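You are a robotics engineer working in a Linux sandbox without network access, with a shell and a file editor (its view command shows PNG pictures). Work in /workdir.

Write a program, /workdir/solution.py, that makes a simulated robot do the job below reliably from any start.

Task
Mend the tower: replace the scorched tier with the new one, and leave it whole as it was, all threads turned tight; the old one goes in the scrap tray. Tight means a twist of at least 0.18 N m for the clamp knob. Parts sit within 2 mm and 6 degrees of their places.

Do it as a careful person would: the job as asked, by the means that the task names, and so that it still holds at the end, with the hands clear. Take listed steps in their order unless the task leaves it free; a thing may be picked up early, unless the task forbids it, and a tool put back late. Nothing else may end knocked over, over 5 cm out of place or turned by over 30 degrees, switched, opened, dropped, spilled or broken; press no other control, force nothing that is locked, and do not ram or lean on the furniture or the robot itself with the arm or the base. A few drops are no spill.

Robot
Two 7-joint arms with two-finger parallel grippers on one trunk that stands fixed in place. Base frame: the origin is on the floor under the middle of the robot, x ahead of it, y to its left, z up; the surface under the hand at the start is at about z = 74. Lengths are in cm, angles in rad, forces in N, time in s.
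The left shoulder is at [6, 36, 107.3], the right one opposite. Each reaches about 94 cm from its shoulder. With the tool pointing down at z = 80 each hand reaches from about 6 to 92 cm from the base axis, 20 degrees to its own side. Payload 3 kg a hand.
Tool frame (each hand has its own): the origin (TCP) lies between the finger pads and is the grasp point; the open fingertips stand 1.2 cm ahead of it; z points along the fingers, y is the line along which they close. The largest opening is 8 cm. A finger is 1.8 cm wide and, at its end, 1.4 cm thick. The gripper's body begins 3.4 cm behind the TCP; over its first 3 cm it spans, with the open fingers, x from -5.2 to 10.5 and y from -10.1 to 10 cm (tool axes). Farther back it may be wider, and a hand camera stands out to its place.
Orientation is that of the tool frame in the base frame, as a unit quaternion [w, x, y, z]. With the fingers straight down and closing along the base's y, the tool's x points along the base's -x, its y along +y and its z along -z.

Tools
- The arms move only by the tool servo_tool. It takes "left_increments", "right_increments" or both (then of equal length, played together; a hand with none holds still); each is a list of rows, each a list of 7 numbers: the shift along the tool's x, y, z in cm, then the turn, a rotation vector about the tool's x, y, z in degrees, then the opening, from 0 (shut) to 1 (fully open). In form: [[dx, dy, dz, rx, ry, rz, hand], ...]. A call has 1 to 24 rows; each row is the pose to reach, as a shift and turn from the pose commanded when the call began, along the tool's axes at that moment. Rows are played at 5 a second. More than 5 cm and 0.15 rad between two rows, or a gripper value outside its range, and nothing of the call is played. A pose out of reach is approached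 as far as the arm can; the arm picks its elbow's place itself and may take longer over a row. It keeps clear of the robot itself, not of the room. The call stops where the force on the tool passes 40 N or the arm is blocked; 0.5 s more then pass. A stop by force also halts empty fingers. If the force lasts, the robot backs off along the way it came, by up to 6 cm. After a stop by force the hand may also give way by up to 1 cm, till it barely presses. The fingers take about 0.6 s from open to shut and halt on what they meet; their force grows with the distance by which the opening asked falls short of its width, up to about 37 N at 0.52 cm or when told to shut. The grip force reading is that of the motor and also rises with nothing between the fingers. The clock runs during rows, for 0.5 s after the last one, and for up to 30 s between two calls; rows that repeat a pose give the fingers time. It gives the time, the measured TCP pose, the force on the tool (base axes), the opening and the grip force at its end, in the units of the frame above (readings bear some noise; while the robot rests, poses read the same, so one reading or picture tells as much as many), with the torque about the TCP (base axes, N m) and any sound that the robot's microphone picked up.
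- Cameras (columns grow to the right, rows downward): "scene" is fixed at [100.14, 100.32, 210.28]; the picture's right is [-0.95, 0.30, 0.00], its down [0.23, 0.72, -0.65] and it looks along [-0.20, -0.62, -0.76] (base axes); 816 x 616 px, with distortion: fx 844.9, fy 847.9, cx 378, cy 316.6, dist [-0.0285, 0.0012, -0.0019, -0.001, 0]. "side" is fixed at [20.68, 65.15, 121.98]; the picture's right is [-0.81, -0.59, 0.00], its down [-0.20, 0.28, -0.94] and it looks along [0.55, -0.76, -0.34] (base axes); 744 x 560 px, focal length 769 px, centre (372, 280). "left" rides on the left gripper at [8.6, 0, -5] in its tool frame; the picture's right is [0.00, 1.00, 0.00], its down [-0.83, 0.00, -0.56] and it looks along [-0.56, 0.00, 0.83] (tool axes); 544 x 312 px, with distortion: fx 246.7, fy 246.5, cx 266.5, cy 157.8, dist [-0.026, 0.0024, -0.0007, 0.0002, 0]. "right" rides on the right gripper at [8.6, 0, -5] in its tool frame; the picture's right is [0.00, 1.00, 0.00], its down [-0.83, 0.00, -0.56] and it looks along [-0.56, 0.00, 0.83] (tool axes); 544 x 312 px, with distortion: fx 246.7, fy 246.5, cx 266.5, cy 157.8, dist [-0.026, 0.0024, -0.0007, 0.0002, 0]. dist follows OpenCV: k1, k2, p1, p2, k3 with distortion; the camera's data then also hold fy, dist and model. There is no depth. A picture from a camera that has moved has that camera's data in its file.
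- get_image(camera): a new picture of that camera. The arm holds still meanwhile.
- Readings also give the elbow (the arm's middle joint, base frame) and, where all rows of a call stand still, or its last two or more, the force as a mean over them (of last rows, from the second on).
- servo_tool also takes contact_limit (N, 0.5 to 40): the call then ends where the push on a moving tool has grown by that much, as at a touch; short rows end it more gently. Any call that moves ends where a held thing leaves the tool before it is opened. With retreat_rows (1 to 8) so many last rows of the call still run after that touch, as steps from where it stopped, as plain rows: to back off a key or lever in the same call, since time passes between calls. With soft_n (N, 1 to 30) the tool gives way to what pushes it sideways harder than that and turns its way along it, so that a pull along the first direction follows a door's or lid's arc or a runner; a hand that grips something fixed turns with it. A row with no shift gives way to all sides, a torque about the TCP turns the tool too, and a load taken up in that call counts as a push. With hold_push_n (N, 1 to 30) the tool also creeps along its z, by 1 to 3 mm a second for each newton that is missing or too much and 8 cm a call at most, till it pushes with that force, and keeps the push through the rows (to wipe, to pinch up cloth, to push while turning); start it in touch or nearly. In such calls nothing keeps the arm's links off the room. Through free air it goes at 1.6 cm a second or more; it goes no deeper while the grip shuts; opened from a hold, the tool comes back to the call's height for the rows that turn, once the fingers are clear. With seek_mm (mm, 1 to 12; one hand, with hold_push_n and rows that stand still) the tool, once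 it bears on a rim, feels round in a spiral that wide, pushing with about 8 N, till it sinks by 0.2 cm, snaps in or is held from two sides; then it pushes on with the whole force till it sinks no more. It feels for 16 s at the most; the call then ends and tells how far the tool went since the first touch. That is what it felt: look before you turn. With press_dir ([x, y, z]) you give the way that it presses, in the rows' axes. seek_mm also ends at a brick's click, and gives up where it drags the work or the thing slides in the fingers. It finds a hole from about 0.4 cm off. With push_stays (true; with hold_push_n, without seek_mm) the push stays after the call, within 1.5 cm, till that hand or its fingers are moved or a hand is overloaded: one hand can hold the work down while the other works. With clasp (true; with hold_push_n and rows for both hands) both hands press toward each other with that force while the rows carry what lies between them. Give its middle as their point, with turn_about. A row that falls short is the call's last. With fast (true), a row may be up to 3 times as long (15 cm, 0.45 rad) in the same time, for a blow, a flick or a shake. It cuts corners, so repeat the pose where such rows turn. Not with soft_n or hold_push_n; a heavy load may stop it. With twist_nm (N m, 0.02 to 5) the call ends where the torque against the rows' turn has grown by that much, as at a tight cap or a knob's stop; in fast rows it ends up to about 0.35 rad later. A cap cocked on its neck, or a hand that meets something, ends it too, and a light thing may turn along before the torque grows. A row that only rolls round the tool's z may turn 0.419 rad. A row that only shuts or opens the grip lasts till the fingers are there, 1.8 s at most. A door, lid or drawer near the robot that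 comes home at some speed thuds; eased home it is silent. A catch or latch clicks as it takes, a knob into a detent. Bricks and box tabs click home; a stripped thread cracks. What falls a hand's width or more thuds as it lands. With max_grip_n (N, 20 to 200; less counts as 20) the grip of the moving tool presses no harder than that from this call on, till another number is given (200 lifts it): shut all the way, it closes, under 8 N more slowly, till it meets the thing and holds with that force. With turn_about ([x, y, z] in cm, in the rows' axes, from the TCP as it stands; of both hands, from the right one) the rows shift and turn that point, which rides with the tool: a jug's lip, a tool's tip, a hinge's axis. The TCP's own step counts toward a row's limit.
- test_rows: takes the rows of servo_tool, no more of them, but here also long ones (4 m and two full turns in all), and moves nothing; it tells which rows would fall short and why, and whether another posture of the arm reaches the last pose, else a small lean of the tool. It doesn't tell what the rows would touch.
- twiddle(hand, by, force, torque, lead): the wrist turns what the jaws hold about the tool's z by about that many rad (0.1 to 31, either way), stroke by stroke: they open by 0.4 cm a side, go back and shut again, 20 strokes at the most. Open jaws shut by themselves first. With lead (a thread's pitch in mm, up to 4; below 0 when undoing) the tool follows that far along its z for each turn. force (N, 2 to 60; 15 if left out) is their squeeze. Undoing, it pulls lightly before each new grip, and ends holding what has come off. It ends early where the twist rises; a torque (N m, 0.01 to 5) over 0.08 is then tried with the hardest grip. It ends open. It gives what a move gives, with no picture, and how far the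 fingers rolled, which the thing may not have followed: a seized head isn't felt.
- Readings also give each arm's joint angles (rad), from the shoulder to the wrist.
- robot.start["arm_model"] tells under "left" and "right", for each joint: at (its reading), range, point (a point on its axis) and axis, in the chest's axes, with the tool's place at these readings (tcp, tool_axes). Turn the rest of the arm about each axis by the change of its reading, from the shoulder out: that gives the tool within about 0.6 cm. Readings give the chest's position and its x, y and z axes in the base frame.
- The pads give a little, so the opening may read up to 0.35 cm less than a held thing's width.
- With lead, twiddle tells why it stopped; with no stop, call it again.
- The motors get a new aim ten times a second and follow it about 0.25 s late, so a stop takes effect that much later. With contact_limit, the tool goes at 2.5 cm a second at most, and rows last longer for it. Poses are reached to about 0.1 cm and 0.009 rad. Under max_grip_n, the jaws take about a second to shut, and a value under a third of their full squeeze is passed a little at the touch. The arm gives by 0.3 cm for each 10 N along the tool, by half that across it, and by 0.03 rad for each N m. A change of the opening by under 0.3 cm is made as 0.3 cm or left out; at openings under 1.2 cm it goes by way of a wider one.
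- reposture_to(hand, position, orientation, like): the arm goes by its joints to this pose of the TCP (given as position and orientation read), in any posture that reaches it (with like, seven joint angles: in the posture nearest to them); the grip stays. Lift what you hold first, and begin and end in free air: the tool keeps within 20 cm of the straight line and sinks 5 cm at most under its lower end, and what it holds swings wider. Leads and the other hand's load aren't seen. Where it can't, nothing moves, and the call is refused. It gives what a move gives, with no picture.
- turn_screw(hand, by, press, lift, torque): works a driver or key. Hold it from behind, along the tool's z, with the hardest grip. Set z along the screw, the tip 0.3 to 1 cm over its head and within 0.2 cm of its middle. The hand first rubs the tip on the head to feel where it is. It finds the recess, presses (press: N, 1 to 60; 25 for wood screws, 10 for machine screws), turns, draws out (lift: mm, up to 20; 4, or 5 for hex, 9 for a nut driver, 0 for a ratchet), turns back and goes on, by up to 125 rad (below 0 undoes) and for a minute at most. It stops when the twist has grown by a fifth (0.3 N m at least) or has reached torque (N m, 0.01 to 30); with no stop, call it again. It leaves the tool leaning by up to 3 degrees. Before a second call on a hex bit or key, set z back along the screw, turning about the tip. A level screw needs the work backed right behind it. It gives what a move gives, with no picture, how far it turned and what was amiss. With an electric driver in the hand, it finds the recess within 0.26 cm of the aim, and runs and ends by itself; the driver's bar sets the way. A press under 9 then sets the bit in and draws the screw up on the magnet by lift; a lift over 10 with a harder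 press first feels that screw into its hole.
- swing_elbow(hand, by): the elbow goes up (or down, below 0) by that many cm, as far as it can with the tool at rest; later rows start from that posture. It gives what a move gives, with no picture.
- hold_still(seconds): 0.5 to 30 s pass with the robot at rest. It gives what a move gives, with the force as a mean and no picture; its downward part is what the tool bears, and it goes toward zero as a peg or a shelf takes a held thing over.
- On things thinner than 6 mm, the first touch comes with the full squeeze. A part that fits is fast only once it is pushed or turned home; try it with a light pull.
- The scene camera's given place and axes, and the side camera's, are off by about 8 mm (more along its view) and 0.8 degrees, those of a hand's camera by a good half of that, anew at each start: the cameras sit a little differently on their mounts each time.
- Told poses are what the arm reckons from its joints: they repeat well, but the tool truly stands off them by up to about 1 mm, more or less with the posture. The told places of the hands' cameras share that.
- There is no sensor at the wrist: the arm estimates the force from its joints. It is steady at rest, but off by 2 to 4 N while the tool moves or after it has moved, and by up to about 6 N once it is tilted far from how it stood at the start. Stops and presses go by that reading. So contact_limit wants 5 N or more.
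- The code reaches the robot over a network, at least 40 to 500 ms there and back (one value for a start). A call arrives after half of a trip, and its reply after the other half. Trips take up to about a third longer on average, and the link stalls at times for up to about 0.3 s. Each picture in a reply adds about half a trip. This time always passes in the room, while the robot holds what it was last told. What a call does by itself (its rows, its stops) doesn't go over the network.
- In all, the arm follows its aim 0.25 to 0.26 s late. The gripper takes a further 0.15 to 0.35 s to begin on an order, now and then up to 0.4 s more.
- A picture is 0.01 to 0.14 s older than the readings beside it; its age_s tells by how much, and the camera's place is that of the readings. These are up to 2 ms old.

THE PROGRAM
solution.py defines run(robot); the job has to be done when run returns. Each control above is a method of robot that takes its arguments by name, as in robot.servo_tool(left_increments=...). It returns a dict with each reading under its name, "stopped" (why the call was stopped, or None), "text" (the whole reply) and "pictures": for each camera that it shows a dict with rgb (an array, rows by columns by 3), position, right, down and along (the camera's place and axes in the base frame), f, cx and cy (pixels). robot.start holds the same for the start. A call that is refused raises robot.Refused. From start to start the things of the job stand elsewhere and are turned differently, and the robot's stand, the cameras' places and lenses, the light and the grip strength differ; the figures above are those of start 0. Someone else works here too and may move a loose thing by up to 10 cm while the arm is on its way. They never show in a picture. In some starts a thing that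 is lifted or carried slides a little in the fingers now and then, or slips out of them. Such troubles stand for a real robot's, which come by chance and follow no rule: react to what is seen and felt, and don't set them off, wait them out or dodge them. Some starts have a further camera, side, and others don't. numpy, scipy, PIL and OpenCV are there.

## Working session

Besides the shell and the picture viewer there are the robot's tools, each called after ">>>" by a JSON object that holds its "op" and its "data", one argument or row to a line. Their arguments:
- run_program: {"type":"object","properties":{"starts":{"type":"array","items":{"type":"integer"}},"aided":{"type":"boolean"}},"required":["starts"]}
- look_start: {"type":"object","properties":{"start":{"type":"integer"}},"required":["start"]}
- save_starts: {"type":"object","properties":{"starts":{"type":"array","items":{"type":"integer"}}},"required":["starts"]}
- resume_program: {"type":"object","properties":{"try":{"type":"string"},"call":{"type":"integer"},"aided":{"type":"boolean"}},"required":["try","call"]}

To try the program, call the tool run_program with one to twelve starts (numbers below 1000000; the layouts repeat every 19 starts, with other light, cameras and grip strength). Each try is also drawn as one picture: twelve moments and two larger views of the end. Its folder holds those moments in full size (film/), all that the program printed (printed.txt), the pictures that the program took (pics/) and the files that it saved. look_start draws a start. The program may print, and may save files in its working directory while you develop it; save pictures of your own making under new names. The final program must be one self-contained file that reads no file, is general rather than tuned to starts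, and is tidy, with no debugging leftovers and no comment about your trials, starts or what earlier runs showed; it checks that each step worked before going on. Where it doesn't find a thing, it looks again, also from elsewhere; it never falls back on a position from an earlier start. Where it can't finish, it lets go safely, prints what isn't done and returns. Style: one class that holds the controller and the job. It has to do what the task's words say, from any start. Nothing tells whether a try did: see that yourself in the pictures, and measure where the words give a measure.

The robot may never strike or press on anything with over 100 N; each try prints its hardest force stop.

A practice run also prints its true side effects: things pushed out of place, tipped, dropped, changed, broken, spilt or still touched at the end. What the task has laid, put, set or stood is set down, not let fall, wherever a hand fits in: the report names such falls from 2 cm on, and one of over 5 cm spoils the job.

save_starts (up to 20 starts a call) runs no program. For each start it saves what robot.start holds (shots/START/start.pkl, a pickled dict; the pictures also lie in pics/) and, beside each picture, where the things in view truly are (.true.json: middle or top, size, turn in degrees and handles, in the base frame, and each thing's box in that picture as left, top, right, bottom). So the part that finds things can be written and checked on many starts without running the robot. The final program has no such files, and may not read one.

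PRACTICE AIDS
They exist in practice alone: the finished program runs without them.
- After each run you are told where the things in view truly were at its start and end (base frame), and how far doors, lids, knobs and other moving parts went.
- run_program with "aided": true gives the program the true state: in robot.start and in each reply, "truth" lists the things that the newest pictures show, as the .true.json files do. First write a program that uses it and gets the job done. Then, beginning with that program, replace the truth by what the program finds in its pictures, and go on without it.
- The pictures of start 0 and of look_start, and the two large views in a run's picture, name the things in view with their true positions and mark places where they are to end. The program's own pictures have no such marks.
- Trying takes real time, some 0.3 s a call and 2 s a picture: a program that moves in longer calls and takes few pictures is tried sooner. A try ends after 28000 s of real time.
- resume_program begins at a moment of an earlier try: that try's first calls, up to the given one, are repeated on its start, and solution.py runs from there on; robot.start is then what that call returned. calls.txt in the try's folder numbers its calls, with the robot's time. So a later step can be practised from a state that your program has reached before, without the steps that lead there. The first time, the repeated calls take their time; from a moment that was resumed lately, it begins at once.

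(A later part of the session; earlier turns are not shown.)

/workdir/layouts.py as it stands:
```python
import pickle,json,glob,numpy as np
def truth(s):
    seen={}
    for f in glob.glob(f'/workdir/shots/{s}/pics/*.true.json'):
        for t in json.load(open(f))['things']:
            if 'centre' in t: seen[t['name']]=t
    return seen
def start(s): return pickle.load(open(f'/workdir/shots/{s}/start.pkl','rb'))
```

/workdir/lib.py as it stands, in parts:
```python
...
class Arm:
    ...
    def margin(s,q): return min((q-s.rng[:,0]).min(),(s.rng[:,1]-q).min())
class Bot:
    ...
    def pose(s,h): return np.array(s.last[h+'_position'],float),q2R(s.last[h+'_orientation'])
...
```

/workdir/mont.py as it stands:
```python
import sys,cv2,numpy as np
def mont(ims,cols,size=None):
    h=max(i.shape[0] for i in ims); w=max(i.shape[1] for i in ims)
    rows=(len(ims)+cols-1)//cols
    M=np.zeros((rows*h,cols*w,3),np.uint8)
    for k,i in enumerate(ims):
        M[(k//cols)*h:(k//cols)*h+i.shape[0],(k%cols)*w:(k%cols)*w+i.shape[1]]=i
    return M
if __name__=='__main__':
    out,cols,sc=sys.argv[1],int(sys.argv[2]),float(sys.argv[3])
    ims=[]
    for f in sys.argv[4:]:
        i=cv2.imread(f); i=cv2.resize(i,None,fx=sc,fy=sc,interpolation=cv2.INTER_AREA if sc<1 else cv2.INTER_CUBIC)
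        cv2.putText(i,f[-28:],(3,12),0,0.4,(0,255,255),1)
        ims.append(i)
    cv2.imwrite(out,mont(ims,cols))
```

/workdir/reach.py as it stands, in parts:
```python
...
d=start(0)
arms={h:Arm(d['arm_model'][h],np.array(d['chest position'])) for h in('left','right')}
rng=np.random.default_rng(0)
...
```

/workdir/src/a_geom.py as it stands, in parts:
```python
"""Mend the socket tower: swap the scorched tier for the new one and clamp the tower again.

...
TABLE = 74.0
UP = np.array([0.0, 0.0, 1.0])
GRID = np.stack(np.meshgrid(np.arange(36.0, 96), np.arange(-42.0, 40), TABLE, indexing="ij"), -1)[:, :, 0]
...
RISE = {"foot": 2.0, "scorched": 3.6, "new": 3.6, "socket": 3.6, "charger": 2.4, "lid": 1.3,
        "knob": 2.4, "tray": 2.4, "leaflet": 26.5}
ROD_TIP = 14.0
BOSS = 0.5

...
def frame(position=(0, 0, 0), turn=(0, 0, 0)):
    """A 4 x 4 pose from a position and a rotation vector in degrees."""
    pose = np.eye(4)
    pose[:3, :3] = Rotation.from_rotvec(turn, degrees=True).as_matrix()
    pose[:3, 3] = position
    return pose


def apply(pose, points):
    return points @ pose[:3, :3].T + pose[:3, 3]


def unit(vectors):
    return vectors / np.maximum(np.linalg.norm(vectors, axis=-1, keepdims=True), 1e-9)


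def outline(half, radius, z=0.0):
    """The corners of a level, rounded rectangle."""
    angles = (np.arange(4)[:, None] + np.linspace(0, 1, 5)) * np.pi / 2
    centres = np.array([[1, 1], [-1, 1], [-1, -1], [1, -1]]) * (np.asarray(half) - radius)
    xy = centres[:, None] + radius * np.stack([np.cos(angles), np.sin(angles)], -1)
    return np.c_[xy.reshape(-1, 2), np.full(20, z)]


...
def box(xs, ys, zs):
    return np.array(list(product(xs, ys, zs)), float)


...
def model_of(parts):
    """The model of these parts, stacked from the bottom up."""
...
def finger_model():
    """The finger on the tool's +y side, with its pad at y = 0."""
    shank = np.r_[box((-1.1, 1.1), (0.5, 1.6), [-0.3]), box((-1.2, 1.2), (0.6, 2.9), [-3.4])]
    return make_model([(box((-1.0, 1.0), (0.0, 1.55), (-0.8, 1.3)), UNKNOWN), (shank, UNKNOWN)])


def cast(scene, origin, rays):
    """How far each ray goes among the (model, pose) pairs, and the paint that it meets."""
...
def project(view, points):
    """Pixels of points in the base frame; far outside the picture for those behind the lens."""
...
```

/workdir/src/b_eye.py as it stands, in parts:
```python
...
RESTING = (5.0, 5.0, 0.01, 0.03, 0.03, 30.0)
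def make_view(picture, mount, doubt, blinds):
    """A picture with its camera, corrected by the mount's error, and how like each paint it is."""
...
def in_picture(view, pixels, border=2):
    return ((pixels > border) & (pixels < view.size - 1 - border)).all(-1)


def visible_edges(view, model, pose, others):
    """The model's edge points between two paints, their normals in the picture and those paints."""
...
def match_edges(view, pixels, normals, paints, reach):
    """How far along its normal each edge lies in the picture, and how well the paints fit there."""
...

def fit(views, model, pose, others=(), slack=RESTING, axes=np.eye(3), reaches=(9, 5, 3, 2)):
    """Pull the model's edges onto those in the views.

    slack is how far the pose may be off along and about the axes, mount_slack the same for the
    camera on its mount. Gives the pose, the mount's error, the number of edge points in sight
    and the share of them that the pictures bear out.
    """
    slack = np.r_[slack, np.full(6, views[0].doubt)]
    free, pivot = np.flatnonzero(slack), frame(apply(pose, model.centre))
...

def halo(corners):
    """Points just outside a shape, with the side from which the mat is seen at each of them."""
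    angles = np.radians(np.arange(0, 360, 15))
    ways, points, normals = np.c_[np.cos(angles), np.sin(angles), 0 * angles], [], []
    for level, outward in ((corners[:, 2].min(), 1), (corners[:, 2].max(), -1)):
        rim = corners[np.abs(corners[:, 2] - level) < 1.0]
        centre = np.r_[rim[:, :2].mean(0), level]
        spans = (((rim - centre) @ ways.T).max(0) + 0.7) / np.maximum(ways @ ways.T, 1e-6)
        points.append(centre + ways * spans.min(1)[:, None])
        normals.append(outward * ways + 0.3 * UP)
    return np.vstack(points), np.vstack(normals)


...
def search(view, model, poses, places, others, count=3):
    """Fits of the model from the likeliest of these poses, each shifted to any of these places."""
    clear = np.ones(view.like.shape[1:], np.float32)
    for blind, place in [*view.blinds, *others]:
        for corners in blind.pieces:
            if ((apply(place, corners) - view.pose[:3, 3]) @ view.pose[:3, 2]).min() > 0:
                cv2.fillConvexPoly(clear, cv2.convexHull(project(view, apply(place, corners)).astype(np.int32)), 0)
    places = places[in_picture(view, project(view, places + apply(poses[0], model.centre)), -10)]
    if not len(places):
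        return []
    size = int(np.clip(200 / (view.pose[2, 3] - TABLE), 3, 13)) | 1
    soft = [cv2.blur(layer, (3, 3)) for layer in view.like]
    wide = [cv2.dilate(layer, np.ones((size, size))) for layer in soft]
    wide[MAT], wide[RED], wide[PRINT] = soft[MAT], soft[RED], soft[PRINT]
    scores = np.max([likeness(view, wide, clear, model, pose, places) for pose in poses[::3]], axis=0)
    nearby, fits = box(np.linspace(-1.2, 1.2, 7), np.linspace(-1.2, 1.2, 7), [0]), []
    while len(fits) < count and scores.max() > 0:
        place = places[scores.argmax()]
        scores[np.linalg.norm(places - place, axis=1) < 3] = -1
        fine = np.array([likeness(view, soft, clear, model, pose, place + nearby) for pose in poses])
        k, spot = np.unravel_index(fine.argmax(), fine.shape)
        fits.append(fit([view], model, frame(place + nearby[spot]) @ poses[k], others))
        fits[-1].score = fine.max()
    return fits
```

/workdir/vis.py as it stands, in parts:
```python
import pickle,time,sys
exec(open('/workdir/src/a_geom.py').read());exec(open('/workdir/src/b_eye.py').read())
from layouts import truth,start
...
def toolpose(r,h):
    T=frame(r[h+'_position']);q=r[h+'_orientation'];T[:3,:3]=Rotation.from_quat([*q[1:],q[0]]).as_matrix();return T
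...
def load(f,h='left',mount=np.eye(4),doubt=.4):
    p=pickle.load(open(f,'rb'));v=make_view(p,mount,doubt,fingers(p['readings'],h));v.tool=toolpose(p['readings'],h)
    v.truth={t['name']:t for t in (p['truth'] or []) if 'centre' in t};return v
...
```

```bash
cd /workdir; python3 - <<'EOF'
s=open('src/b_eye.py').read()
a=s.index("def fit(");b=s.index("def halo")
s=s[:a]+'''def fit(views, model, pose, others=(), slack=RESTING, axes=np.eye(3), span=0.8):
    """Pull the model's edges onto those in the views, from up to span away.

    slack is how far the pose may be off along and about the axes. Gives the pose and its likely
    error, the error of the camera's mount, the number of edge points in sight and the share of
    them that the pictures bear out.
    """
    slack = np.r_[slack, np.full(6, views[0].doubt)]
    pivot = frame(apply(pose, model.centre))
    pivot[:3, :3] = axes
    local, change = np.linalg.inv(pivot) @ pose, np.zeros(12)
    distance = np.linalg.norm(pivot[:3, 3] - views[0].pose[:3, 3])

    def moved(by):
        mount = frame(by[6:9], by[9:])
        return (pivot @ frame(by[:3], by[3:6]) @ local, mount,
                [SimpleNamespace(**{**vars(view), "pose": view.pose @ mount}) for view in views])

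    def positions(by):
        place, _, cameras = moved(by)
        return np.concatenate([(project(view, apply(place, points)) * normals).sum(1)
                               for view, (points, normals, _) in zip(cameras, edges)])

    for reach in np.geomspace(np.clip(span * views[0].focal[0] / distance, 6, 40), 2, 5).round():
        place, mount, cameras = moved(change)
        edges = [visible_edges(view, model, place, others) for view in cameras]
        found = [match_edges(view, project(view, apply(place, points)), normals, paints, reach)
                 for view, (points, normals, paints) in zip(cameras, edges) if len(points)]
        if not found:
            return SimpleNamespace(pose=pose, error=np.inf, mount=np.eye(4), count=0, support=0.0)
        misses, worth = np.concatenate(found, axis=1)
        start = positions(change)
        slopes = np.array([positions(change + nudge) - start for nudge in 1e-3 * np.eye(12)]).T * 1e3
        step = np.zeros(12)
        for scale in np.linspace(reach / 2, reach / 4, 5):
            weights = worth / (1 + ((misses - slopes @ step) / scale) ** 2) ** 2 / max(1, reach / 6) ** 2
            covariance = np.linalg.inv((slopes.T * weights) @ slopes + np.diag(slack ** -2))
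            step = covariance @ ((slopes.T * weights) @ misses - change / slack ** 2)
        change += step
    place, mount, _ = moved(change)
    borne = (np.abs(misses - slopes @ step) < max(1.0, 15 / distance)) & (worth > 0.15)
    error = 2 * np.sqrt(covariance[0, 0] + covariance[1, 1]) + 0.002 * distance
    return SimpleNamespace(pose=place, error=error, mount=mount, count=len(borne), support=borne.mean())


'''+s[b:]
s=s.replace("        fits[-1].score = fine.max()\n","")
open('src/b_eye.py','w').write(s)
EOF
cat > src/c_plan.py <<'EOF'


CELL, MAP_CORNER, MAP_SHAPE = 0.5, np.array([-10.0, -70.0]), (280, 280)
SPOTS = box(np.arange(46.0, 82, 3), np.arange(-33.0, 34, 3), [TABLE])
HEADINGS = np.arange(0.0, 360, 15)
# The outline of the open hand, its camera and the wrist, in the tool's frame.
HAND = np.vstack([box((-1, 1), (-5.5, 5.5), [1.3]), box([0], (-6.5, 6.5), [-1.8]),
                  box((-1.9, 1.9), np.linspace(-10, 10, 7), (-3.4, -7, -10.5)),
                  box([-5.2], (-1.6, 1.6), (-4.4, -8.2)), box([9.6], (-1.2, 1.2), [-4.9]),
                  box([11.2], (-1.2, 1.2), [-6.9]), box([6], [0], [-7]), box((-2, 2), [9], [-13]),
                  *(outline(4.6, 4.6, z)[np.arange(20) % 5 % 4 % 2 == 0][::3] for z in (-11, -15, -19)),
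                  *(outline(4.6, 4.6, z)[2::5] for z in (-13, -17, -22, -27))])


def wrap(angle, period=360):
    return (angle + period / 2) % period - period / 2


def yaw_of(pose):
    """The heading of a part's faces, whichever way up it lies."""
    axis = pose[:3, np.argmin(np.abs(pose[2, :2]) - (0.5, 0))]
    return np.degrees(np.arctan2(axis[1], axis[0]))


def pose_of(stances):
    heading, pitch = np.radians(stances[..., 3]), np.radians(stances[..., 4])
    ahead = np.stack([np.cos(heading), np.sin(heading), 0 * heading], -1)
    x = ahead * np.sin(pitch)[..., None] + UP * np.cos(pitch)[..., None]
    z = ahead * np.cos(pitch)[..., None] - UP * np.sin(pitch)[..., None]
    poses = np.zeros((*heading.shape, 4, 4))
    poses[..., :3, :], poses[..., 3, 3] = np.stack([x, np.cross(z, x), z, stances[..., :3]], -1), 1
    return poses


def stance_of(pose):
    angles = np.arctan2([pose[0, 1], -pose[2, 2]], [-pose[1, 1], pose[2, 0]])
    return np.r_[pose[:3, 3], np.degrees(angles)]


def shifted(stances, back=0.0, up=0.0):
    """The stances drawn back along the fingers, and raised."""
    shift = up * UP - back * pose_of(stances)[..., :3, 2]
    return np.concatenate([stances[..., :3] + shift, stances[..., 3:]], -1)


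def grasp_stances(parts, grasp, points, headings):
    """The stances that hold these parts, standing at each point, from each heading."""
    pitch, height = grasp
    short = 0.0 if pitch > 45 else 1.0 if len(parts) == 1 else 1.3
    stances = np.zeros((len(points), len(headings), 5)) + (0, 0, height, 0, pitch)
    stances[..., :3] += points[:, None]
    stances[..., :2] -= short * np.c_[np.cos(np.radians(headings)), np.sin(np.radians(headings))]
    stances[..., 3] = headings
    return stances


def grasps_for(parts, on_rod):
    """The grasps (pitch, height over the underside) that suit these parts, with their drawbacks."""
    if parts == ("knob",):
        return {(90, 2.0): 0.0} if on_rod else {(90, 2.0): 0.0, (105, 2.0): 2.0, (75, 2.0): 2.0}
    if parts[0] in ("lid", "charger"):
        height = 1.4 if parts[0] == "lid" else 2.1
        return {(90, height): 0.0, (105, height + 0.2): 1.0, (75, height + 0.2): 1.0}
    if len(parts) > 1:
        return {(30, 2.7): 0.0}
    return {(30, 2.7): 0.0, (40, 2.9): 1.0, **({} if on_rod else {(90, 2.7): 0.0, (110, 2.7): 0.5, (70, 2.7): 0.5})}


def posture(hand, poses):
    """How strained the arm is at these poses, its last joint's angle and points under its forearm."""
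    along = poses[..., :3, 2]
    wrist = flange = poses[..., :3, 3] - 20.7 * along
    for _ in range(4):
        reach, out = np.linalg.norm(wrist - hand.shoulder, axis=-1), unit(wrist - hand.shoulder)
        bow = np.arccos(np.clip((reach ** 2 + 39.3 ** 2 - 32.7 ** 2) / (2 * 39.3 * reach), -1, 1)) + 0.21
        forearm = out * np.cos(bow)[..., None] + unit(out * out[..., 2:] - UP) * np.sin(bow)[..., None]
        hinge = unit(np.cross(forearm, along))
        crank = np.cross(along, hinge)
        wrist = flange - 8.8 * crank
    bend = np.degrees(np.arccos(np.clip((forearm * along).sum(-1), -1, 1)))
    twist = np.degrees(np.arccos(np.clip((hinge * unit(np.cross(UP, out))).sum(-1), -1, 1)))
    roll = np.degrees(np.arctan2(-(crank * poses[..., :3, 1]).sum(-1), -(crank * poses[..., :3, 0]).sum(-1)))
    roll = wrap(hand.side * roll + 45) - 45
    excess = np.maximum([(reach - 63) / 8.7, (32 - reach) / 8, (bend - 110) / 45, (twist - 100) / 50,
                         (np.abs(roll + 45) - 125) / 32], 0)
    strain = np.where(excess.max(0) > 1, np.inf, 4 * (excess ** 3).sum(0))
    arm = wrist[..., None, :] - np.array([[0], [0], [0], [10], [20]]) * forearm[..., None, :]
    return strain, roll, arm + np.array([[0, 0, -6.5], [5, 0, -4], [-5, 0, -4], [0, 0, -7], [0, 0, -8]])


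def cells_of(points):
    return np.clip(((points[..., :2] - MAP_CORNER) / CELL).round().astype(np.int32), 0, np.array(MAP_SHAPE) - 1)


def terrain(piles, margin):
    """A map of how high things reach on the table, each grown by the margin."""
    heights = np.full(MAP_SHAPE, TABLE, np.float32)
    for pile in piles:
        for corners in model_of(pile.parts).pieces if pile.parts != ("leaflet",) else ():
            corners, layer = apply(pile.pose, corners), np.zeros(MAP_SHAPE, np.float32)
            cv2.fillConvexPoly(layer, cv2.convexHull(cells_of(corners)[:, ::-1].copy()), corners[:, 2].max() + margin / 2)
            heights = np.maximum(heights, layer)
    size = 2 * round(margin / CELL) + 1
    heights = cv2.dilate(heights, cv2.getStructuringElement(cv2.MORPH_ELLIPSE, (size, size)))
    cells = np.dstack([*np.indices(MAP_SHAPE) * CELL + MAP_CORNER[:, None, None], 0 * heights])
    for pile in piles:
        if pile.parts == ("leaflet",):
            x, y, _ = apply(np.linalg.inv(pile.pose), cells).transpose(2, 0, 1) + margin - 0.8
            heights = np.maximum(heights, TABLE + np.clip(1.86 * x, 0, 28) * (y > -22 - 3 * pile.error))
    # The work place ends at a wall on the right and at the neighbour's things on the left.
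    return np.maximum(heights, np.select([cells[..., 1] < -47 + margin, cells[..., 1] > 48 - margin], [200, TABLE + 8]))


def hand_points(poses, extra=np.zeros((0, 3))):
    return np.r_[HAND, extra] @ poses[..., :3, :3].swapaxes(-1, -2) + poses[..., None, :3, 3]


def ground(heights, points):
    cells = cells_of(points)
    return heights[cells[..., 0], cells[..., 1]]


def effort(hand, stances, maps, lift=0.0):
    """What speaks against coming in along the fingers to these stances, and lifting from there."""
    poses = pose_of(stances)
    cost, _, arm = posture(hand, poses)
    cost = np.maximum(cost, posture(hand, pose_of(shifted(stances, up=lift)))[0])
    good, crowding = np.isfinite(cost), 0.0
    points = np.concatenate([hand_points(poses[good]), arm[good]], -2)
    for back in (0, 3.5, 7, 10.5):
        swept = points - back * poses[good][:, None, :3, 2]
        for heights, weight in zip(maps, (40.0, 1.5, 0.3)):
            floor = ground(heights, swept)
            crowding = np.maximum(crowding, weight * np.minimum((floor - swept[..., 2]).max(-1), 4))
    cost[good] += np.where(crowding < 30, crowding, np.inf)
    return cost


def routes(hand, start, goal, heights, load_points):
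    """Paths of stances from the start to the goal over the terrain, the best first."""
    found, carrying = [], len(load_points) > 0
    for winding, upright, tuck in product((0, -360, 360), (0, 1)[:2 - carrying], (0, 9)):
        change = goal - start
        change[3] = wrap(change[3]) + winding
        if abs(change[3]) > 330:
            continue
        length = np.linalg.norm(change[:2]) + 0.3 * np.abs(change[3:]).sum() + 25 * upright + tuck
        t = np.linspace(0, 1, int(length / 1.5) + 3)
        middle, path = np.clip(np.minimum(t, 1 - t) / 0.25, 0, 1), start + t[:, None] * change
        if upright:
            path[:, 3] = start[3] + np.clip((t - 0.15) / 0.7, 0, 1) * change[3]
            path[:, 4] += middle * (90 - path[:, 4])
        path[:, :2] += tuck * middle[:, None] * unit(hand.shoulder[:2] - path[:, :2])
        if carrying:
            path[:, 2] = min(start[2], goal[2])
        points = hand_points(pose_of(path), load_points)
        run = np.r_[0, np.linalg.norm(np.diff(points[:, :, :2], axis=0), axis=2).max(1).cumsum()]
        floor = np.maximum(ground(heights, points), TABLE + 1.5)
        if not carrying:
            floor[np.minimum(run, run[-1] - run) > 6] += 2
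            floor[np.minimum(run, run[-1] - run) > 9] = floor[np.minimum(run, run[-1] - run) > 9].clip(TABLE + 17)
        need = path[:, 2] + np.maximum((floor - points[..., 2]).max(1), 0)
        need[[0, -1]] = np.maximum(need[[0, -1]], (start[2], goal[2]))
        path[:, 2] = (ndimage.maximum_filter1d(need, 3) - 1.2 * np.abs(run[:, None] - run)).max(1)
        path = np.vstack([start, path, start + change])
        strain = posture(hand, pose_of(path[2:-2]))[0]
        if path[:, 2].max() < 140:
            found.append((length + 5 * strain.clip(0, 40).max() + 100 * np.isinf(strain).mean(), path))
    return [path for _, path in sorted(found, key=lambda item: item[0])]


def resample(path, shift, turn):
    """Stances along the path, no more than shift cm and turn degrees apart, easing in and out."""
    steps = np.diff(path, axis=0)
    sizes = np.maximum(np.linalg.norm(steps[:, :3], axis=1) / shift, np.linalg.norm(steps[:, 3:], axis=1) / turn)
    marks = np.r_[0, np.cumsum(sizes + 1e-9)]
    paces = np.ones(int(marks[-1]) + 2) if marks[-1] > 2 else np.ones(int(np.ceil(marks[-1])))
    paces[[0, -1]] = 0.5
    stops = np.cumsum(paces) / paces.sum() * marks[-1]
    return np.stack([np.interp(stops, marks, column) for column in path.T], -1)
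EOF
cat > t4.py <<'EOF'
from vis import *
exec(open('src/c_plan.py').read())
import glob
for h,sd in(('left',1),('right',-1)):
  H=SimpleNamespace(side=sd,shoulder=np.array([6,36*sd,107.3]))
  for f in sorted(glob.glob('runs/00[89]_start8/*.pkl'))[::4][-9:] if h=='left' else ['runs/008_start8/b%d.pkl'%k for k in(0,7,9)]:
    r=pickle.load(open(f,'rb'))['readings'];T=toolpose(r,h);st,ro,arm=posture(H,T)
    print(stance_of(T),np.abs(pose_of(stance_of(T))-T).max().round(3),st.round(2),ro.round(0),np.degrees(r[h+'_joint angles'][4:]).round(0))
H=SimpleNamespace(side=1,shoulder=np.array([6,36,107.3]))
for P in((82.1,12.8),(65,-1),(55,11),(46,30)):
  S=grasp_stances(('new',),(30,2.7),np.array([[*P,76.]]),HEADINGS-180)[0];st,ro,_=posture(H,pose_of(S))
  print(P,' '.join('%d:%.1f/%d'%(s[3],a,b) for s,a,b in zip(S,st,ro) if a<99))
print(len(HAND))
EOF
python3 t4.py
```

```text
[ 64.7   20.18  93.21 -66.01  89.78] 0.002 inf 129.0 [ 16.  48. 119.]
[ 64.96  21.34  82.17 -93.97  30.15] 0.004 0.0 37.0 [88. 87. 34.]
[ 46.41  35.97  81.99 -93.92  29.91] 0.0 0.0 19.0 [73. 90. 11.]
[ 64.91  21.18  78.71 -93.99  30.45] 0.001 0.0 34.0 [90. 86. 32.]
[ 65.46  29.12  92.43 -94.03  29.8 ] 0.0 0.0 43.0 [78. 94. 38.]
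[ 64.83  21.16  92.46 -94.21  29.87] 0.0 0.0 45.0 [81. 87. 41.]
[ 60.    25.09 100.02 -94.07   0.06] 0.001 0.0 37.0 [ 88. 113.  35.]
[ 65.35  28.1   85.96 -94.35  29.87] 0.001 0.0 38.0 [82. 92. 34.]
[ 51.58 -12.09 106.32 180.    90.  ] 0.0 0.0 28.0 [ 1. 59. 27.]
[ 61.97   3.05  95.05 -99.82  90.25] 0.001 0.0 -45.0 [ -8.  56. -40.]
[ 62.    -5.04  82.06 160.66  89.85] 0.004 0.0 48.0 [ 6. 38. 44.]
(82.1, 12.8) -90:2.3/60 -75:0.3/55 -60:0.0/50 -45:0.2/43 -30:2.6/29 0:1.4/-34 15:0.1/-45 30:0.1/-51 45:0.6/-56 60:3.4/-62
(65, -1) -135:2.3/47 -120:0.2/45 -105:0.0/43 -90:0.0/40 -75:0.0/35 -60:0.8/27 -15:3.4/-18 0:0.4/-29 15:0.0/-36 30:0.0/-41 45:0.0/-44 60:0.4/-45 75:3.6/-48
(55, 11) -180:1.0/16 -165:0.2/22 -150:0.0/26 -135:0.0/28 -120:0.0/29 -105:0.0/27 -90:0.0/25 -75:0.0/20 -60:0.8/15 0:1.8/-12 15:0.1/-18 30:0.0/-23 45:0.0/-26 60:0.0/-28 75:0.0/-29 90:0.0/-27 105:0.0/-24 120:0.6/-19 135:1.7/-11 150:2.4/-2 165:2.1/7
(46, 30) -180:0.0/3 -165:0.0/8 -150:0.0/12 -135:0.0/15 -120:0.0/16 -105:0.0/16 -90:0.0/14 -75:0.0/11 -60:0.0/8 -45:0.5/4 -30:3.5/1 15:2.8/-1 30:0.4/-4 45:0.0/-8 60:0.0/-12 75:0.0/-15 90:0.0/-16 105:0.0/-16 120:0.0/-14 135:0.0/-11 150:0.0/-7 165:0.0/-2
87
```

```bash
cd /workdir; python3 - <<'EOF'
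s=open('src/c_plan.py').read()
s=s.replace("            path[:, 3] = start[3] + np.clip((t - 0.15) / 0.7, 0, 1) * change[3]\n","")
s=s.replace('''                  *(outline(4.6, 4.6, z)[np.arange(20) % 5 % 4 % 2 == 0][::3] for z in (-11, -15, -19)),
                  *(outline(4.6, 4.6, z)[2::5] for z in (-13, -17, -22, -27))])''','''                  *(outline(4.6, 4.6, z)[::5] for z in (-11, -15, -19, -27)),
                  *(outline(4.6, 4.6, z)[2::5] for z in (-11, -15, -23))])''')
s=s.replace('''def cells_of(''','''def middle_heading(hand, points, pitch=90):
    """The heading in the middle of those that the wrist can turn through at these points."""
    way = points[..., :2] - hand.shoulder[:2]
    return np.degrees(np.arctan2(way[..., 1], way[..., 0])) + 180 - hand.side * 0.75 * (min(pitch, 90) - 30)


def cells_of(''')
open('src/c_plan.py','w').write(s)
s=open('src/a_geom.py').read()
s=s.replace('''ROD_TIP = 14.0
''','''MENDED = ("foot", "new", "socket", "charger", "lid", "knob")
ROD_TIP = 14.0
THREAD = 0.6
''')
s=s.replace('''def outline(''','''def height_of(parts):
    return sum(RISE[name] for name in parts)


def outline(''',1)
open('src/a_geom.py','w').write(s)
EOF
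cat > src/d_job.py <<'EOF'


HELD = (0.6, 0.1, 0.6, 2.0, 6.0, 2.0)
STROKE = 252.0
PITCH = 0.1
PARKED = (38.0, 31.0, 120.0, 160.0, 90.0)
OVERVIEWS = ((46, 14, 112, 180, 90), (60, 20, 108, 120, 90), (60, 0, 106, 180, 90), (48, 4, 104, 250, 90),
             (44, 26, 102, 180, 90))


class Mishap(Exception):
    """A step went wrong in a way that looking again and trying anew may mend."""


class Pile:
    """Parts that stand on one another, from the bottom up, and where they were last seen."""

    def __init__(self, parts, pose, error):
        self.parts, self.pose, self.error = parts, pose, error

    def seat(self, level):
        """The pose of the part at this level."""
        return self.pose @ frame(height_of(self.parts[:level]) * UP)


def trusted(found, least=40):
    return found.count >= least and found.support >= 0.68


def merit(found):
    return (found.support - 0.5) * np.sqrt(found.count)


def width_of(parts):
    return 2.9 if parts == ("knob",) else 5.37


class Mender:
    """Controls both arms and does the job, one move of a pile of parts at a time."""

    def __init__(self, robot):
        self.robot = robot
        self.hands = [SimpleNamespace(name=name, side=side, mount=np.eye(4), doubt=0.4, grip=1.0, load=None, inside=False,
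                                      shoulder=np.add(robot.start["chest position"], robot.start["arm_model"][name]["point"][0]))
                      for name, side in (("left", 1), ("right", -1))]
        self.piles, self.shunned, self.tight = [], [], False
        self.missing = [("foot", "scorched", *MENDED[2:]), ("tray",), ("new",), ("leaflet",)]
        self.note(robot.start)
        self.views = [self.view(hand, robot.start) for hand in self.hands]

    # Moving

    def note(self, reply):
        for hand in self.hands:
            hand.pose = frame(reply[f"{hand.name}_position"])
            hand.pose[:3, :3] = Rotation.from_quat(np.roll(reply[f"{hand.name}_orientation"], -1)).as_matrix()
            hand.stance, hand.opening = stance_of(hand.pose), reply[f"{hand.name}_opening"]
            hand.force = np.array(reply[f"{hand.name}_ft_force"])
        return reply["stopped"] or ""

    def play(self, hand, rows, **limits):
        """Play the rows; gives why they were stopped, if they were."""
        stopped = self.note(self.robot.servo_tool(**{f"{hand.name}_increments": np.array(rows).tolist()}, **limits))
        if hand.load and ("left the tool" in stopped or hand.opening < width_of(hand.load) - 0.5):
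            parts, hand.load = hand.load, None
            self.missing.append(parts)
            raise Mishap(f"the {parts[0]} part slipped out of the {hand.name} hand")
        return stopped

    def rows_to(self, hand, stances):
        steps = np.linalg.inv(hand.pose) @ pose_of(np.asarray(stances))
        turns = Rotation.from_matrix(steps[:, :3, :3]).as_rotvec(degrees=True)
        return np.c_[steps[:, :3, 3], turns, np.full(len(steps), hand.grip)]

    def from_here(self, hand, stances):
        path = np.vstack([hand.stance, stances])
        path[:, 3] = np.unwrap(path[:, 3], period=360)
        return path

    def follow(self, hand, stances, pace=None, **limits):
        stances = resample(self.from_here(hand, stances), pace or (2.5 if hand.load else 4.2), 7.0)
        for first in range(0, len(stances), 24):
            stopped = self.play(hand, self.rows_to(hand, stances[first:first + 24]), **limits)
            if stopped or self.miss(hand, stances[first:first + 24][-1]) > 1.5:
                break
        return stopped

    def miss(self, hand, stance):
        return np.linalg.norm(hand.stance[:3] - stance[:3]) + 0.15 * np.abs(wrap(hand.stance[3:] - stance[3:])).sum()

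    def reachable(self, hand, stances):
        path = self.from_here(hand, stances)
        path = resample(path, max(6.0, np.abs(np.diff(path[:, :3], axis=0)).sum() / 8), 40.0)[:24]
        return "short by" not in self.robot.test_rows(**{f"{hand.name}_increments": self.rows_to(hand, path).tolist()})["text"]

    def set_grip(self, hand, width):
        if abs(hand.grip - width / 8) > 0.01:
            hand.grip = width / 8
            self.play(hand, [[0, 0, 0, 0, 0, 0, hand.grip]])

    def load_points(self, hand):
        if not hand.load:
            return np.zeros((0, 3))
        low, high = model_of(hand.load).corners.min(0), model_of(hand.load).corners.max(0)
        return apply(hand.hold, box(*np.linspace(low, high, 3).T))

    def travel(self, hand, goal):
        """Take the hand through free air to the stance."""
        if self.miss(hand, goal) < 0.5:
            return
        for path in routes(hand, hand.stance, goal, terrain(self.piles, 1.5), self.load_points(hand))[:5]:
            if self.reachable(hand, path[1:]):
                if not self.follow(hand, path[1:]) and self.miss(hand, goal) < 1.5:
                    return
                break
        self.shunned.append((hand, goal))
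        raise Mishap(f"the {hand.name} hand did not get to {goal.round()}")

    def settle(self, hand, stance, **limits):
        """Go straight to the stance, and make good what the arm falls short of it."""
        for _ in range(3):
            self.follow(hand, [stance], **limits)
            if self.miss(hand, stance) < 0.15:
                break
        if self.miss(hand, stance) > 0.6:
            self.shunned.append((hand, stance))
            raise Mishap(f"the {hand.name} hand was held up on its way in")

    def entry(self, hand, stance):
        """Where the hand begins to come in along its fingers to the stance."""
        entries = np.array([shifted(stance, back) for back in (10.5, 8.0, 6.0, 4.5)])
        return entries[np.argmin(posture(hand, pose_of(entries))[0].clip(0, 9) + (0, 1.5, 3, 4.5))]

    def back_off(self, hand):
        """Get the hand, and what it holds, out from among the parts."""
        if hand.inside and hand.load:
            bottom, tower = apply(hand.pose, hand.hold[:3, 3]), self.pile_with("foot")
            on_rod = tower and np.linalg.norm(bottom[:2] - tower.pose[:2, 3]) < 2.5
            rise = max(TABLE + (ROD_TIP + 1.3 if on_rod else 3.0) - bottom[2], 0.5)
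            goal = shifted(hand.stance, up=rise)
            self.follow(hand, [goal], pace=1.2)
            if self.miss(hand, goal) > 1.0:
                raise Mishap(f"the {hand.load[0]} part does not come up")
        elif hand.inside:
            self.set_grip(hand, max(8 * hand.grip, min(hand.opening + 1.6, 8.0)))
            self.follow(hand, [self.entry(hand, hand.stance)], pace=2.5)
        hand.inside = False

    def park(self, hand):
        self.travel(hand, np.multiply(PARKED, (1, hand.side, 1, hand.side, 1)))

    def make_room(self, hand):
        self.park(self.hands[hand is self.hands[0]])

    # Seeing

    def pile_with(self, name):
        return next((pile for pile in self.piles if name in pile.parts), None)

    def scene(self, without=None):
        return [(model_of(pile.parts), pile.pose) for pile in self.piles if pile is not without]

    def blinds(self, hand, pose):
        """What the hand hides from its own camera."""
        fingers = [(finger_model(), pose @ frame(turn=turn * UP) @ frame((0, hand.opening / 2, 0))) for turn in (0, 180)]
        return fingers + ([(model_of(hand.load), pose @ hand.hold)] if hand.load else [])

    def view(self, hand, reply=None):
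        picture = (reply or self.robot.get_image(camera=hand.name))["pictures"][hand.name]
        hand.view = make_view(picture, hand.mount, hand.doubt, self.blinds(hand, hand.pose))
        hand.lens = np.linalg.inv(hand.pose) @ hand.view.pose
        return hand.view

    def look(self, hand):
        """Take a picture and bring all that it shows up to date; gives the piles that it shows well."""
        view = self.view(hand)
        if hand.load:
            self.check_hold(hand, view)
        seen = [pile for pile in list(self.piles) if self.refresh(view, pile)]
        if self.missing:
            raise Mishap(f"the {self.missing[0][0]} is no longer where it was")
        return seen

    def refresh(self, view, pile):
        model, others = model_of(pile.parts), self.scene(pile)
        found = fit([view], model, pile.pose, others)
        least = 15 if pile.parts == ("knob",) else 30
        if found.count >= least and not trusted(found, least) and pile.parts != ("leaflet",):
            gone = found.support < 0.3
            found = self.seek_in([view], pile.parts, pile) or found
            if gone and not trusted(found, least):
                self.piles.remove(pile)
                self.missing.append(pile.parts)
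        pile.error = min(pile.error + 0.01, max(pile.error, 0.2))
        if not trusted(found, least):
            return False
        if found.error < pile.error or np.linalg.norm(found.pose[:3, 3] - pile.pose[:3, 3]) > 2 * found.error + 0.05:
            pile.pose, pile.error = found.pose, found.error
        return found.error < 0.3 + 3 * view.doubt

    def seek_in(self, views, parts, former=None):
        """The best fit of these parts in the views, near where they formerly stood or anywhere."""
        places, turns = GRID.reshape(-1, 3), range(0, 180 if parts == ("tray",) else 90, 10)
        if former:
            places = places[np.linalg.norm(places - former.pose[:3, 3], axis=1) < 13]
        if parts == ("leaflet",):
            places, turns = GRID[30:].reshape(-1, 3), range(-12, 13, 3)
        elif parts == ("knob",):
            turns = [0]
        poses = [frame(turn=turn * UP) for turn in turns]
        fits = [found for view in views for found in search(view, model_of(parts), poses, places, self.scene(former))
                if trusted(found, {"knob": 15, "tray": 110}.get(parts[0], 60))
                and all(np.linalg.norm(found.pose[:2, 3] - pile.pose[:2, 3]) > 3.5
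                        for pile in self.piles if pile is not former and pile.parts != ("tray",))]
        return max(fits, key=merit, default=None)

    def shows(self, view, parts, pose, others):
        """Whether the view bears out the topmost of these parts."""
        top = pose @ frame(height_of(parts[:-1]) * UP)
        below = [(model_of(parts[:-1]), pose)] if len(parts) > 1 else []
        found = fit([view], model_of(parts[-1:]), top, below + others, (0.1, 0.1, 0.5, 0.1, 0.1, 3.0), span=0.6)
        return found if found.count >= 10 and found.support >= 0.55 else None

    def identify(self, views):
        """Find in the views what is missing: whole or in pieces, on the rod or on the table."""
        for parts in list(self.missing):
            tower = self.pile_with("foot")
            runs = sorted(((a, b) for b in range(len(parts) + 1) for a in range(b)), key=lambda run: run[0] - run[1])
            for first, last in runs[:1] if parts[0] == "foot" else runs:
                run = parts[first:last]
                if tower and self.belongs_next(tower, run[0]) and any(
                        self.shows(view, tower.parts + run, tower.pose, self.scene(tower)) for view in views):
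                    tower.parts += run
                elif found := self.seek_in(views, run):
                    self.piles.append(Pile(run, found.pose, found.error))
                else:
                    continue
                self.missing.remove(parts)
                self.missing += [rest for rest in (parts[:first], parts[last:]) if rest]
                self.identify(views) if len(run) < len(parts) else None
                break

    def belongs_next(self, tower, name):
        return MENDED[len(tower.parts):][:1] == (name,) or (name == "scorched" and len(tower.parts) == 1)

    def survey(self):
        """Look for what is missing, from one place after another."""
        active = min(self.hands, key=lambda hand: hand.stance[2])
        views, self.views = self.views or [self.view(active)], []
        self.identify(views)
        for place, hand in product(OVERVIEWS, self.hands):
            if self.missing and not any(other.load for other in self.hands if other is not hand):
                self.make_room(hand)
                self.travel(hand, np.multiply(place, (1, hand.side, 1, hand.side, 1.0)))
                self.identify([self.view(hand)])
        self.missing = [parts for parts in self.missing if parts != ("leaflet",)]
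        if self.missing:
            raise Mishap(f"the {self.missing[0][0]} is nowhere to be seen")

    def outlooks(self, hand, pile, stance):
        """Stances near this one and turned like it that show the pile, the best first."""
        ahead = np.array([np.cos(np.radians(stance[3])), np.sin(np.radians(stance[3])), 0])
        shifts = box((-5, 0, 5, 9.5, 15, 20), (-9, -4.5, 0, 4.5, 9), (2, 5.5, 10.5, 15)) @ [-ahead, np.cross(UP, ahead), UP]
        stances = np.vstack([self.entry(hand, stance), stance + np.pad(shifts, ((0, 0), (0, 2)))])
        poses = pose_of(stances)
        strain, _, arm = posture(hand, poses)
        points = np.concatenate([hand_points(poses, self.load_points(hand)), arm], -2)
        clear = (points[..., 2] > np.maximum(ground(terrain(self.piles, 1.5), points), TABLE + 1)).all(1)
        points, normals, _ = (values[:80] for values in model_of(pile.parts).skin)
        points, normals, worth = apply(pile.pose, points), normals @ pile.pose[:3, :3].T, {}
        for k in np.flatnonzero(clear & np.isfinite(strain)):
            camera = SimpleNamespace(**{**vars(hand.view), "pose": poses[k] @ hand.lens})
            sights = points - camera.pose[:3, 3]
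            distances, facing = np.linalg.norm(sights, axis=1), (sights * normals).sum(1) < 0
            depths, _ = cast(self.scene(pile) + self.blinds(hand, poses[k]), camera.pose[:3, 3], unit(sights))
            share = (in_picture(camera, project(camera, points), 10) & (depths > distances))[facing].mean()
            if share > 0.25:
                worth[k] = (min(share, 0.8) - 0.01 * distances.mean() - 0.03 * strain[k]
                            - 0.012 * np.linalg.norm(stances[k] - stances[0]))
        return stances[sorted(worth, key=worth.get, reverse=True)]

    def inspect(self, hand, pile, stance):
        """Look at the pile from near the stance, and from elsewhere till it is seen well."""
        before, tried = pile.pose, []
        for outlook in self.outlooks(hand, pile, stance):
            if len(tried) < 3 and all(np.linalg.norm(outlook - other) > 6 for other in tried):
                tried.append(outlook)
                self.travel(hand, outlook)
                if pile in self.look(hand):
                    self.check_still(pile, before, 0.8 + 5 * hand.doubt)
                    return hand.view
        self.shunned.append((hand, stance))
        self.piles.remove(pile)
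        self.missing.append(pile.parts)
        raise Mishap(f"the {pile.parts[0]} cannot be made out")

    def check_still(self, pile, before, limit):
        turned = 0 if pile.parts == ("knob",) else abs(wrap(yaw_of(pile.pose) - yaw_of(before), 90))
        if np.linalg.norm(pile.pose[:3, 3] - before[:3, 3]) > limit or turned > 10:
            raise Mishap(f"the {pile.parts[0]} has been moved")

    def calibrate(self, hand, pile):
        """Find how the camera sits on its mount, from three sides of the pile."""
        top = pile.seat(len(pile.parts))[:3, 3]
        views = [self.inspect(hand, pile, np.r_[top, middle_heading(hand, top) + turn, 90]) for turn in (100, 0, -100)]
        found = fit(views, model_of(pile.parts), pile.pose, self.scene(pile), span=1.5)
        if not trusted(found):
            raise Mishap(f"the {hand.name} camera's pictures do not agree")
        hand.mount, hand.lens, hand.doubt = hand.mount @ found.mount, hand.lens @ found.mount, 0.03
        pile.pose, pile.error = found.pose, found.error

    def check_hold(self, hand, view):
        """See whether the load has slid in the fingers."""
        bare = SimpleNamespace(**{**vars(view), "blinds": view.blinds[:2]})
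        model, pivot, fits = model_of(hand.load), hand.pose[:3, :3], []
        for x, z, tilt in [(0, 0, 0), *product((-0.7, 0.7), (-0.7, 0.7), (-8, 8))]:
            start = hand.pose @ frame((x, 0, z), (0, tilt, 0)) @ hand.hold
            fits.append(fit([bare], model, start, self.scene(), HELD, pivot, 0.7))
            if fits[0].support > 0.8:
                break
        found = max(fits, key=merit)
        if trusted(found, 12):
            hold = np.linalg.inv(hand.pose) @ found.pose
            tilt = np.arctan2(hold[0, 2], hold[2, 2]) - np.arctan2(hand.hold[0, 2], hand.hold[2, 2])
            slid = frame(turn=(0, wrap(np.degrees(tilt)), 0)) @ hand.hold
            slid[[0, 2], 3] = hold[[0, 2], 3]
            if np.abs(apply(slid, model.corners) - apply(hand.hold, model.corners)).max() > 0.25:
                hand.hold, view.blinds = slid, [*bare.blinds, (model, found.pose)]

    # Planning

    def maps(self, *without):
        return [terrain([pile for pile in self.piles if pile not in without], margin) for margin in (0.5, 1.5, 3.5)]

    def efforts(self, parts, ways, points, headings, maps, on_rod=False):
        """For each way (hand, grasp), point and heading: the cost of working there and the wrist's winding."""
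        costs = np.full((len(ways), len(points), len(headings)), np.inf)
        windings, grasps = np.zeros(costs.shape), grasps_for(parts, on_rod)
        for k, (hand, grasp) in enumerate(ways):
            if grasp in grasps:
                stances = grasp_stances(parts, grasp, points, headings)
                lift = max(TABLE + ROD_TIP + 1.5 - points[0, 2], 2.0) if on_rod else 3.0
                costs[k] = grasps[grasp] + effort(hand, stances, maps, lift)
                for other, stance in self.shunned:
                    costs[k] += 8 * (other is hand) * (np.abs(wrap(stances - stance)) < (12, 12, 16, 20, 8)).all(-1)
                middle = middle_heading(hand, points, grasp[0])[:, None]
                windings[k] = wrap(headings - middle) + wrap(middle - 180)
        return costs, windings

    def site(self, parts, ways, pile, level, *without):
        """The headings, costs and windings for these parts at that level of the pile, or in the tray."""
        pose, on_rod = pile.seat(level), pile.parts[0] == "foot"
        headings = HEADINGS if parts == ("knob",) else yaw_of(pose) + 90.0 * np.arange(4)
        point, extra = pose[:3, 3], 0.0
        if pile.parts == ("tray",):
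            point, headings = apply(pile.pose, 0.4 * UP), yaw_of(pose) + HEADINGS
            extra = np.abs(np.cos(np.radians(HEADINGS))) * -1.5 + 1.5 + np.array(
                [[0 if grasp[0] > 60 else np.inf] for _, grasp in ways])
        costs, windings = self.efforts(parts, ways, point[None], headings, self.maps(pile, *without), on_rod)
        return SimpleNamespace(point=point, headings=headings, costs=costs[:, 0] + extra, windings=windings[:, 0])

    def ways(self, parts):
        return list(product(self.hands, grasps_for(parts, False)))

    def free_spots(self, parts, pile):
        """Spots on the table that leave room for the hands wherever they have yet to work."""
        lanes = []
        for other in self.piles:
            if other.parts[0] != "leaflet" and (other is not pile or other.parts[0] == "foot"):
                fixed = other.parts[0] in ("foot", "tray")
                load = ("new",) if fixed else other.parts
                ways = self.ways(load)
                site = self.site(load, ways, other, int(other.parts[0] == "foot"), pile)
                way, heading = np.unravel_index(site.costs.argmin(), site.costs.shape)
                stance = grasp_stances(load, ways[way][1], site.point[None], site.headings)[0, heading]
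                lanes += [hand_points(pose_of(shifted(stance, back))) for back in (0, 3.5, 7, 10.5)]
        lanes, radius = np.vstack(lanes), model_of(parts).corners[:, 0].max() * 1.3
        lanes = lanes[lanes[:, 2] < TABLE + height_of(parts) + 2.5]
        gaps = np.linalg.norm(SPOTS[:, None, :2] - lanes[:, :2], axis=2).min(1, initial=99)
        others = terrain([other for other in self.piles if other is not pile or other.parts[0] == "foot"], radius + 3)
        return SPOTS[(gaps > radius + 2.5) & (ground(others, SPOTS) == TABLE)]

    def plan(self, parts, ways, source, pile, goal, aside):
        """The best way to bring the parts from the source to the goal, by way of a spot on the table if need be.

        Gives the way, the heading to take them from, and the point and heading to put them at.
        """
        target = self.site(parts, ways, goal, MENDED.index(parts[0]) if parts[0] in MENDED else 0,
                           *([pile] if pile else []))
        stiffness = np.array([0.5 if grasp[0] > 60 else 1.5 for _, grasp in ways])

        def turning(site, windings):
            turn = (site.windings[:, None, None] - windings[..., None]) / 90
            return site.costs[:, None, None] + stiffness[:, None, None, None] * turn ** 2

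        direct = turning(source, target.windings[:, None])[:, 0] + target.costs[..., None]
        if len(parts) > 1 and len(source.headings) == 4:
            direct += 3 * (1 - np.eye(4))
        best = np.inf if aside else direct.min()
        spots = self.free_spots(parts, pile) if best > 6 else ()
        if len(spots):
            loose = [pile] if pile and pile.parts[0] != "foot" else []
            costs, windings = self.efforts(parts, ways, spots, HEADINGS, self.maps(*loose))
            first, second = turning(source, windings), (turning(target, windings).min(-1) + costs).min(0)
            second = np.tile(second.reshape(len(spots), 4, -1).min(1), 4)
            detours = 0.04 * sum(np.linalg.norm(spots - site.point, axis=1) for site in (source, target))
            totals = 5 + first.min(-1) + costs + second + detours[:, None]
            if totals.min() < best:
                way, spot, heading = np.unravel_index(totals.argmin(), totals.shape)
                return ways[way], source.headings[first[way, spot, heading].argmin()], None, spots[spot], HEADINGS[heading]
        if np.isinf(best):
            raise Mishap(f"there is no way to move the {parts[0]} part")
        way, last, first = np.unravel_index(direct.argmin(), direct.shape)
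        return ways[way], source.headings[first], goal, target.point, target.headings[last]

    def errand(self, parts):
        """Where these parts are to end, and whether they have to wait on the table first."""
        tower = self.pile_with("foot")
        if parts == ("scorched",):
            return self.pile_with("tray"), False
        return tower, tower.parts != MENDED[:MENDED.index(parts[0])]

    # Handling

    def close_in(self, hand, pile, level, grasp, heading):
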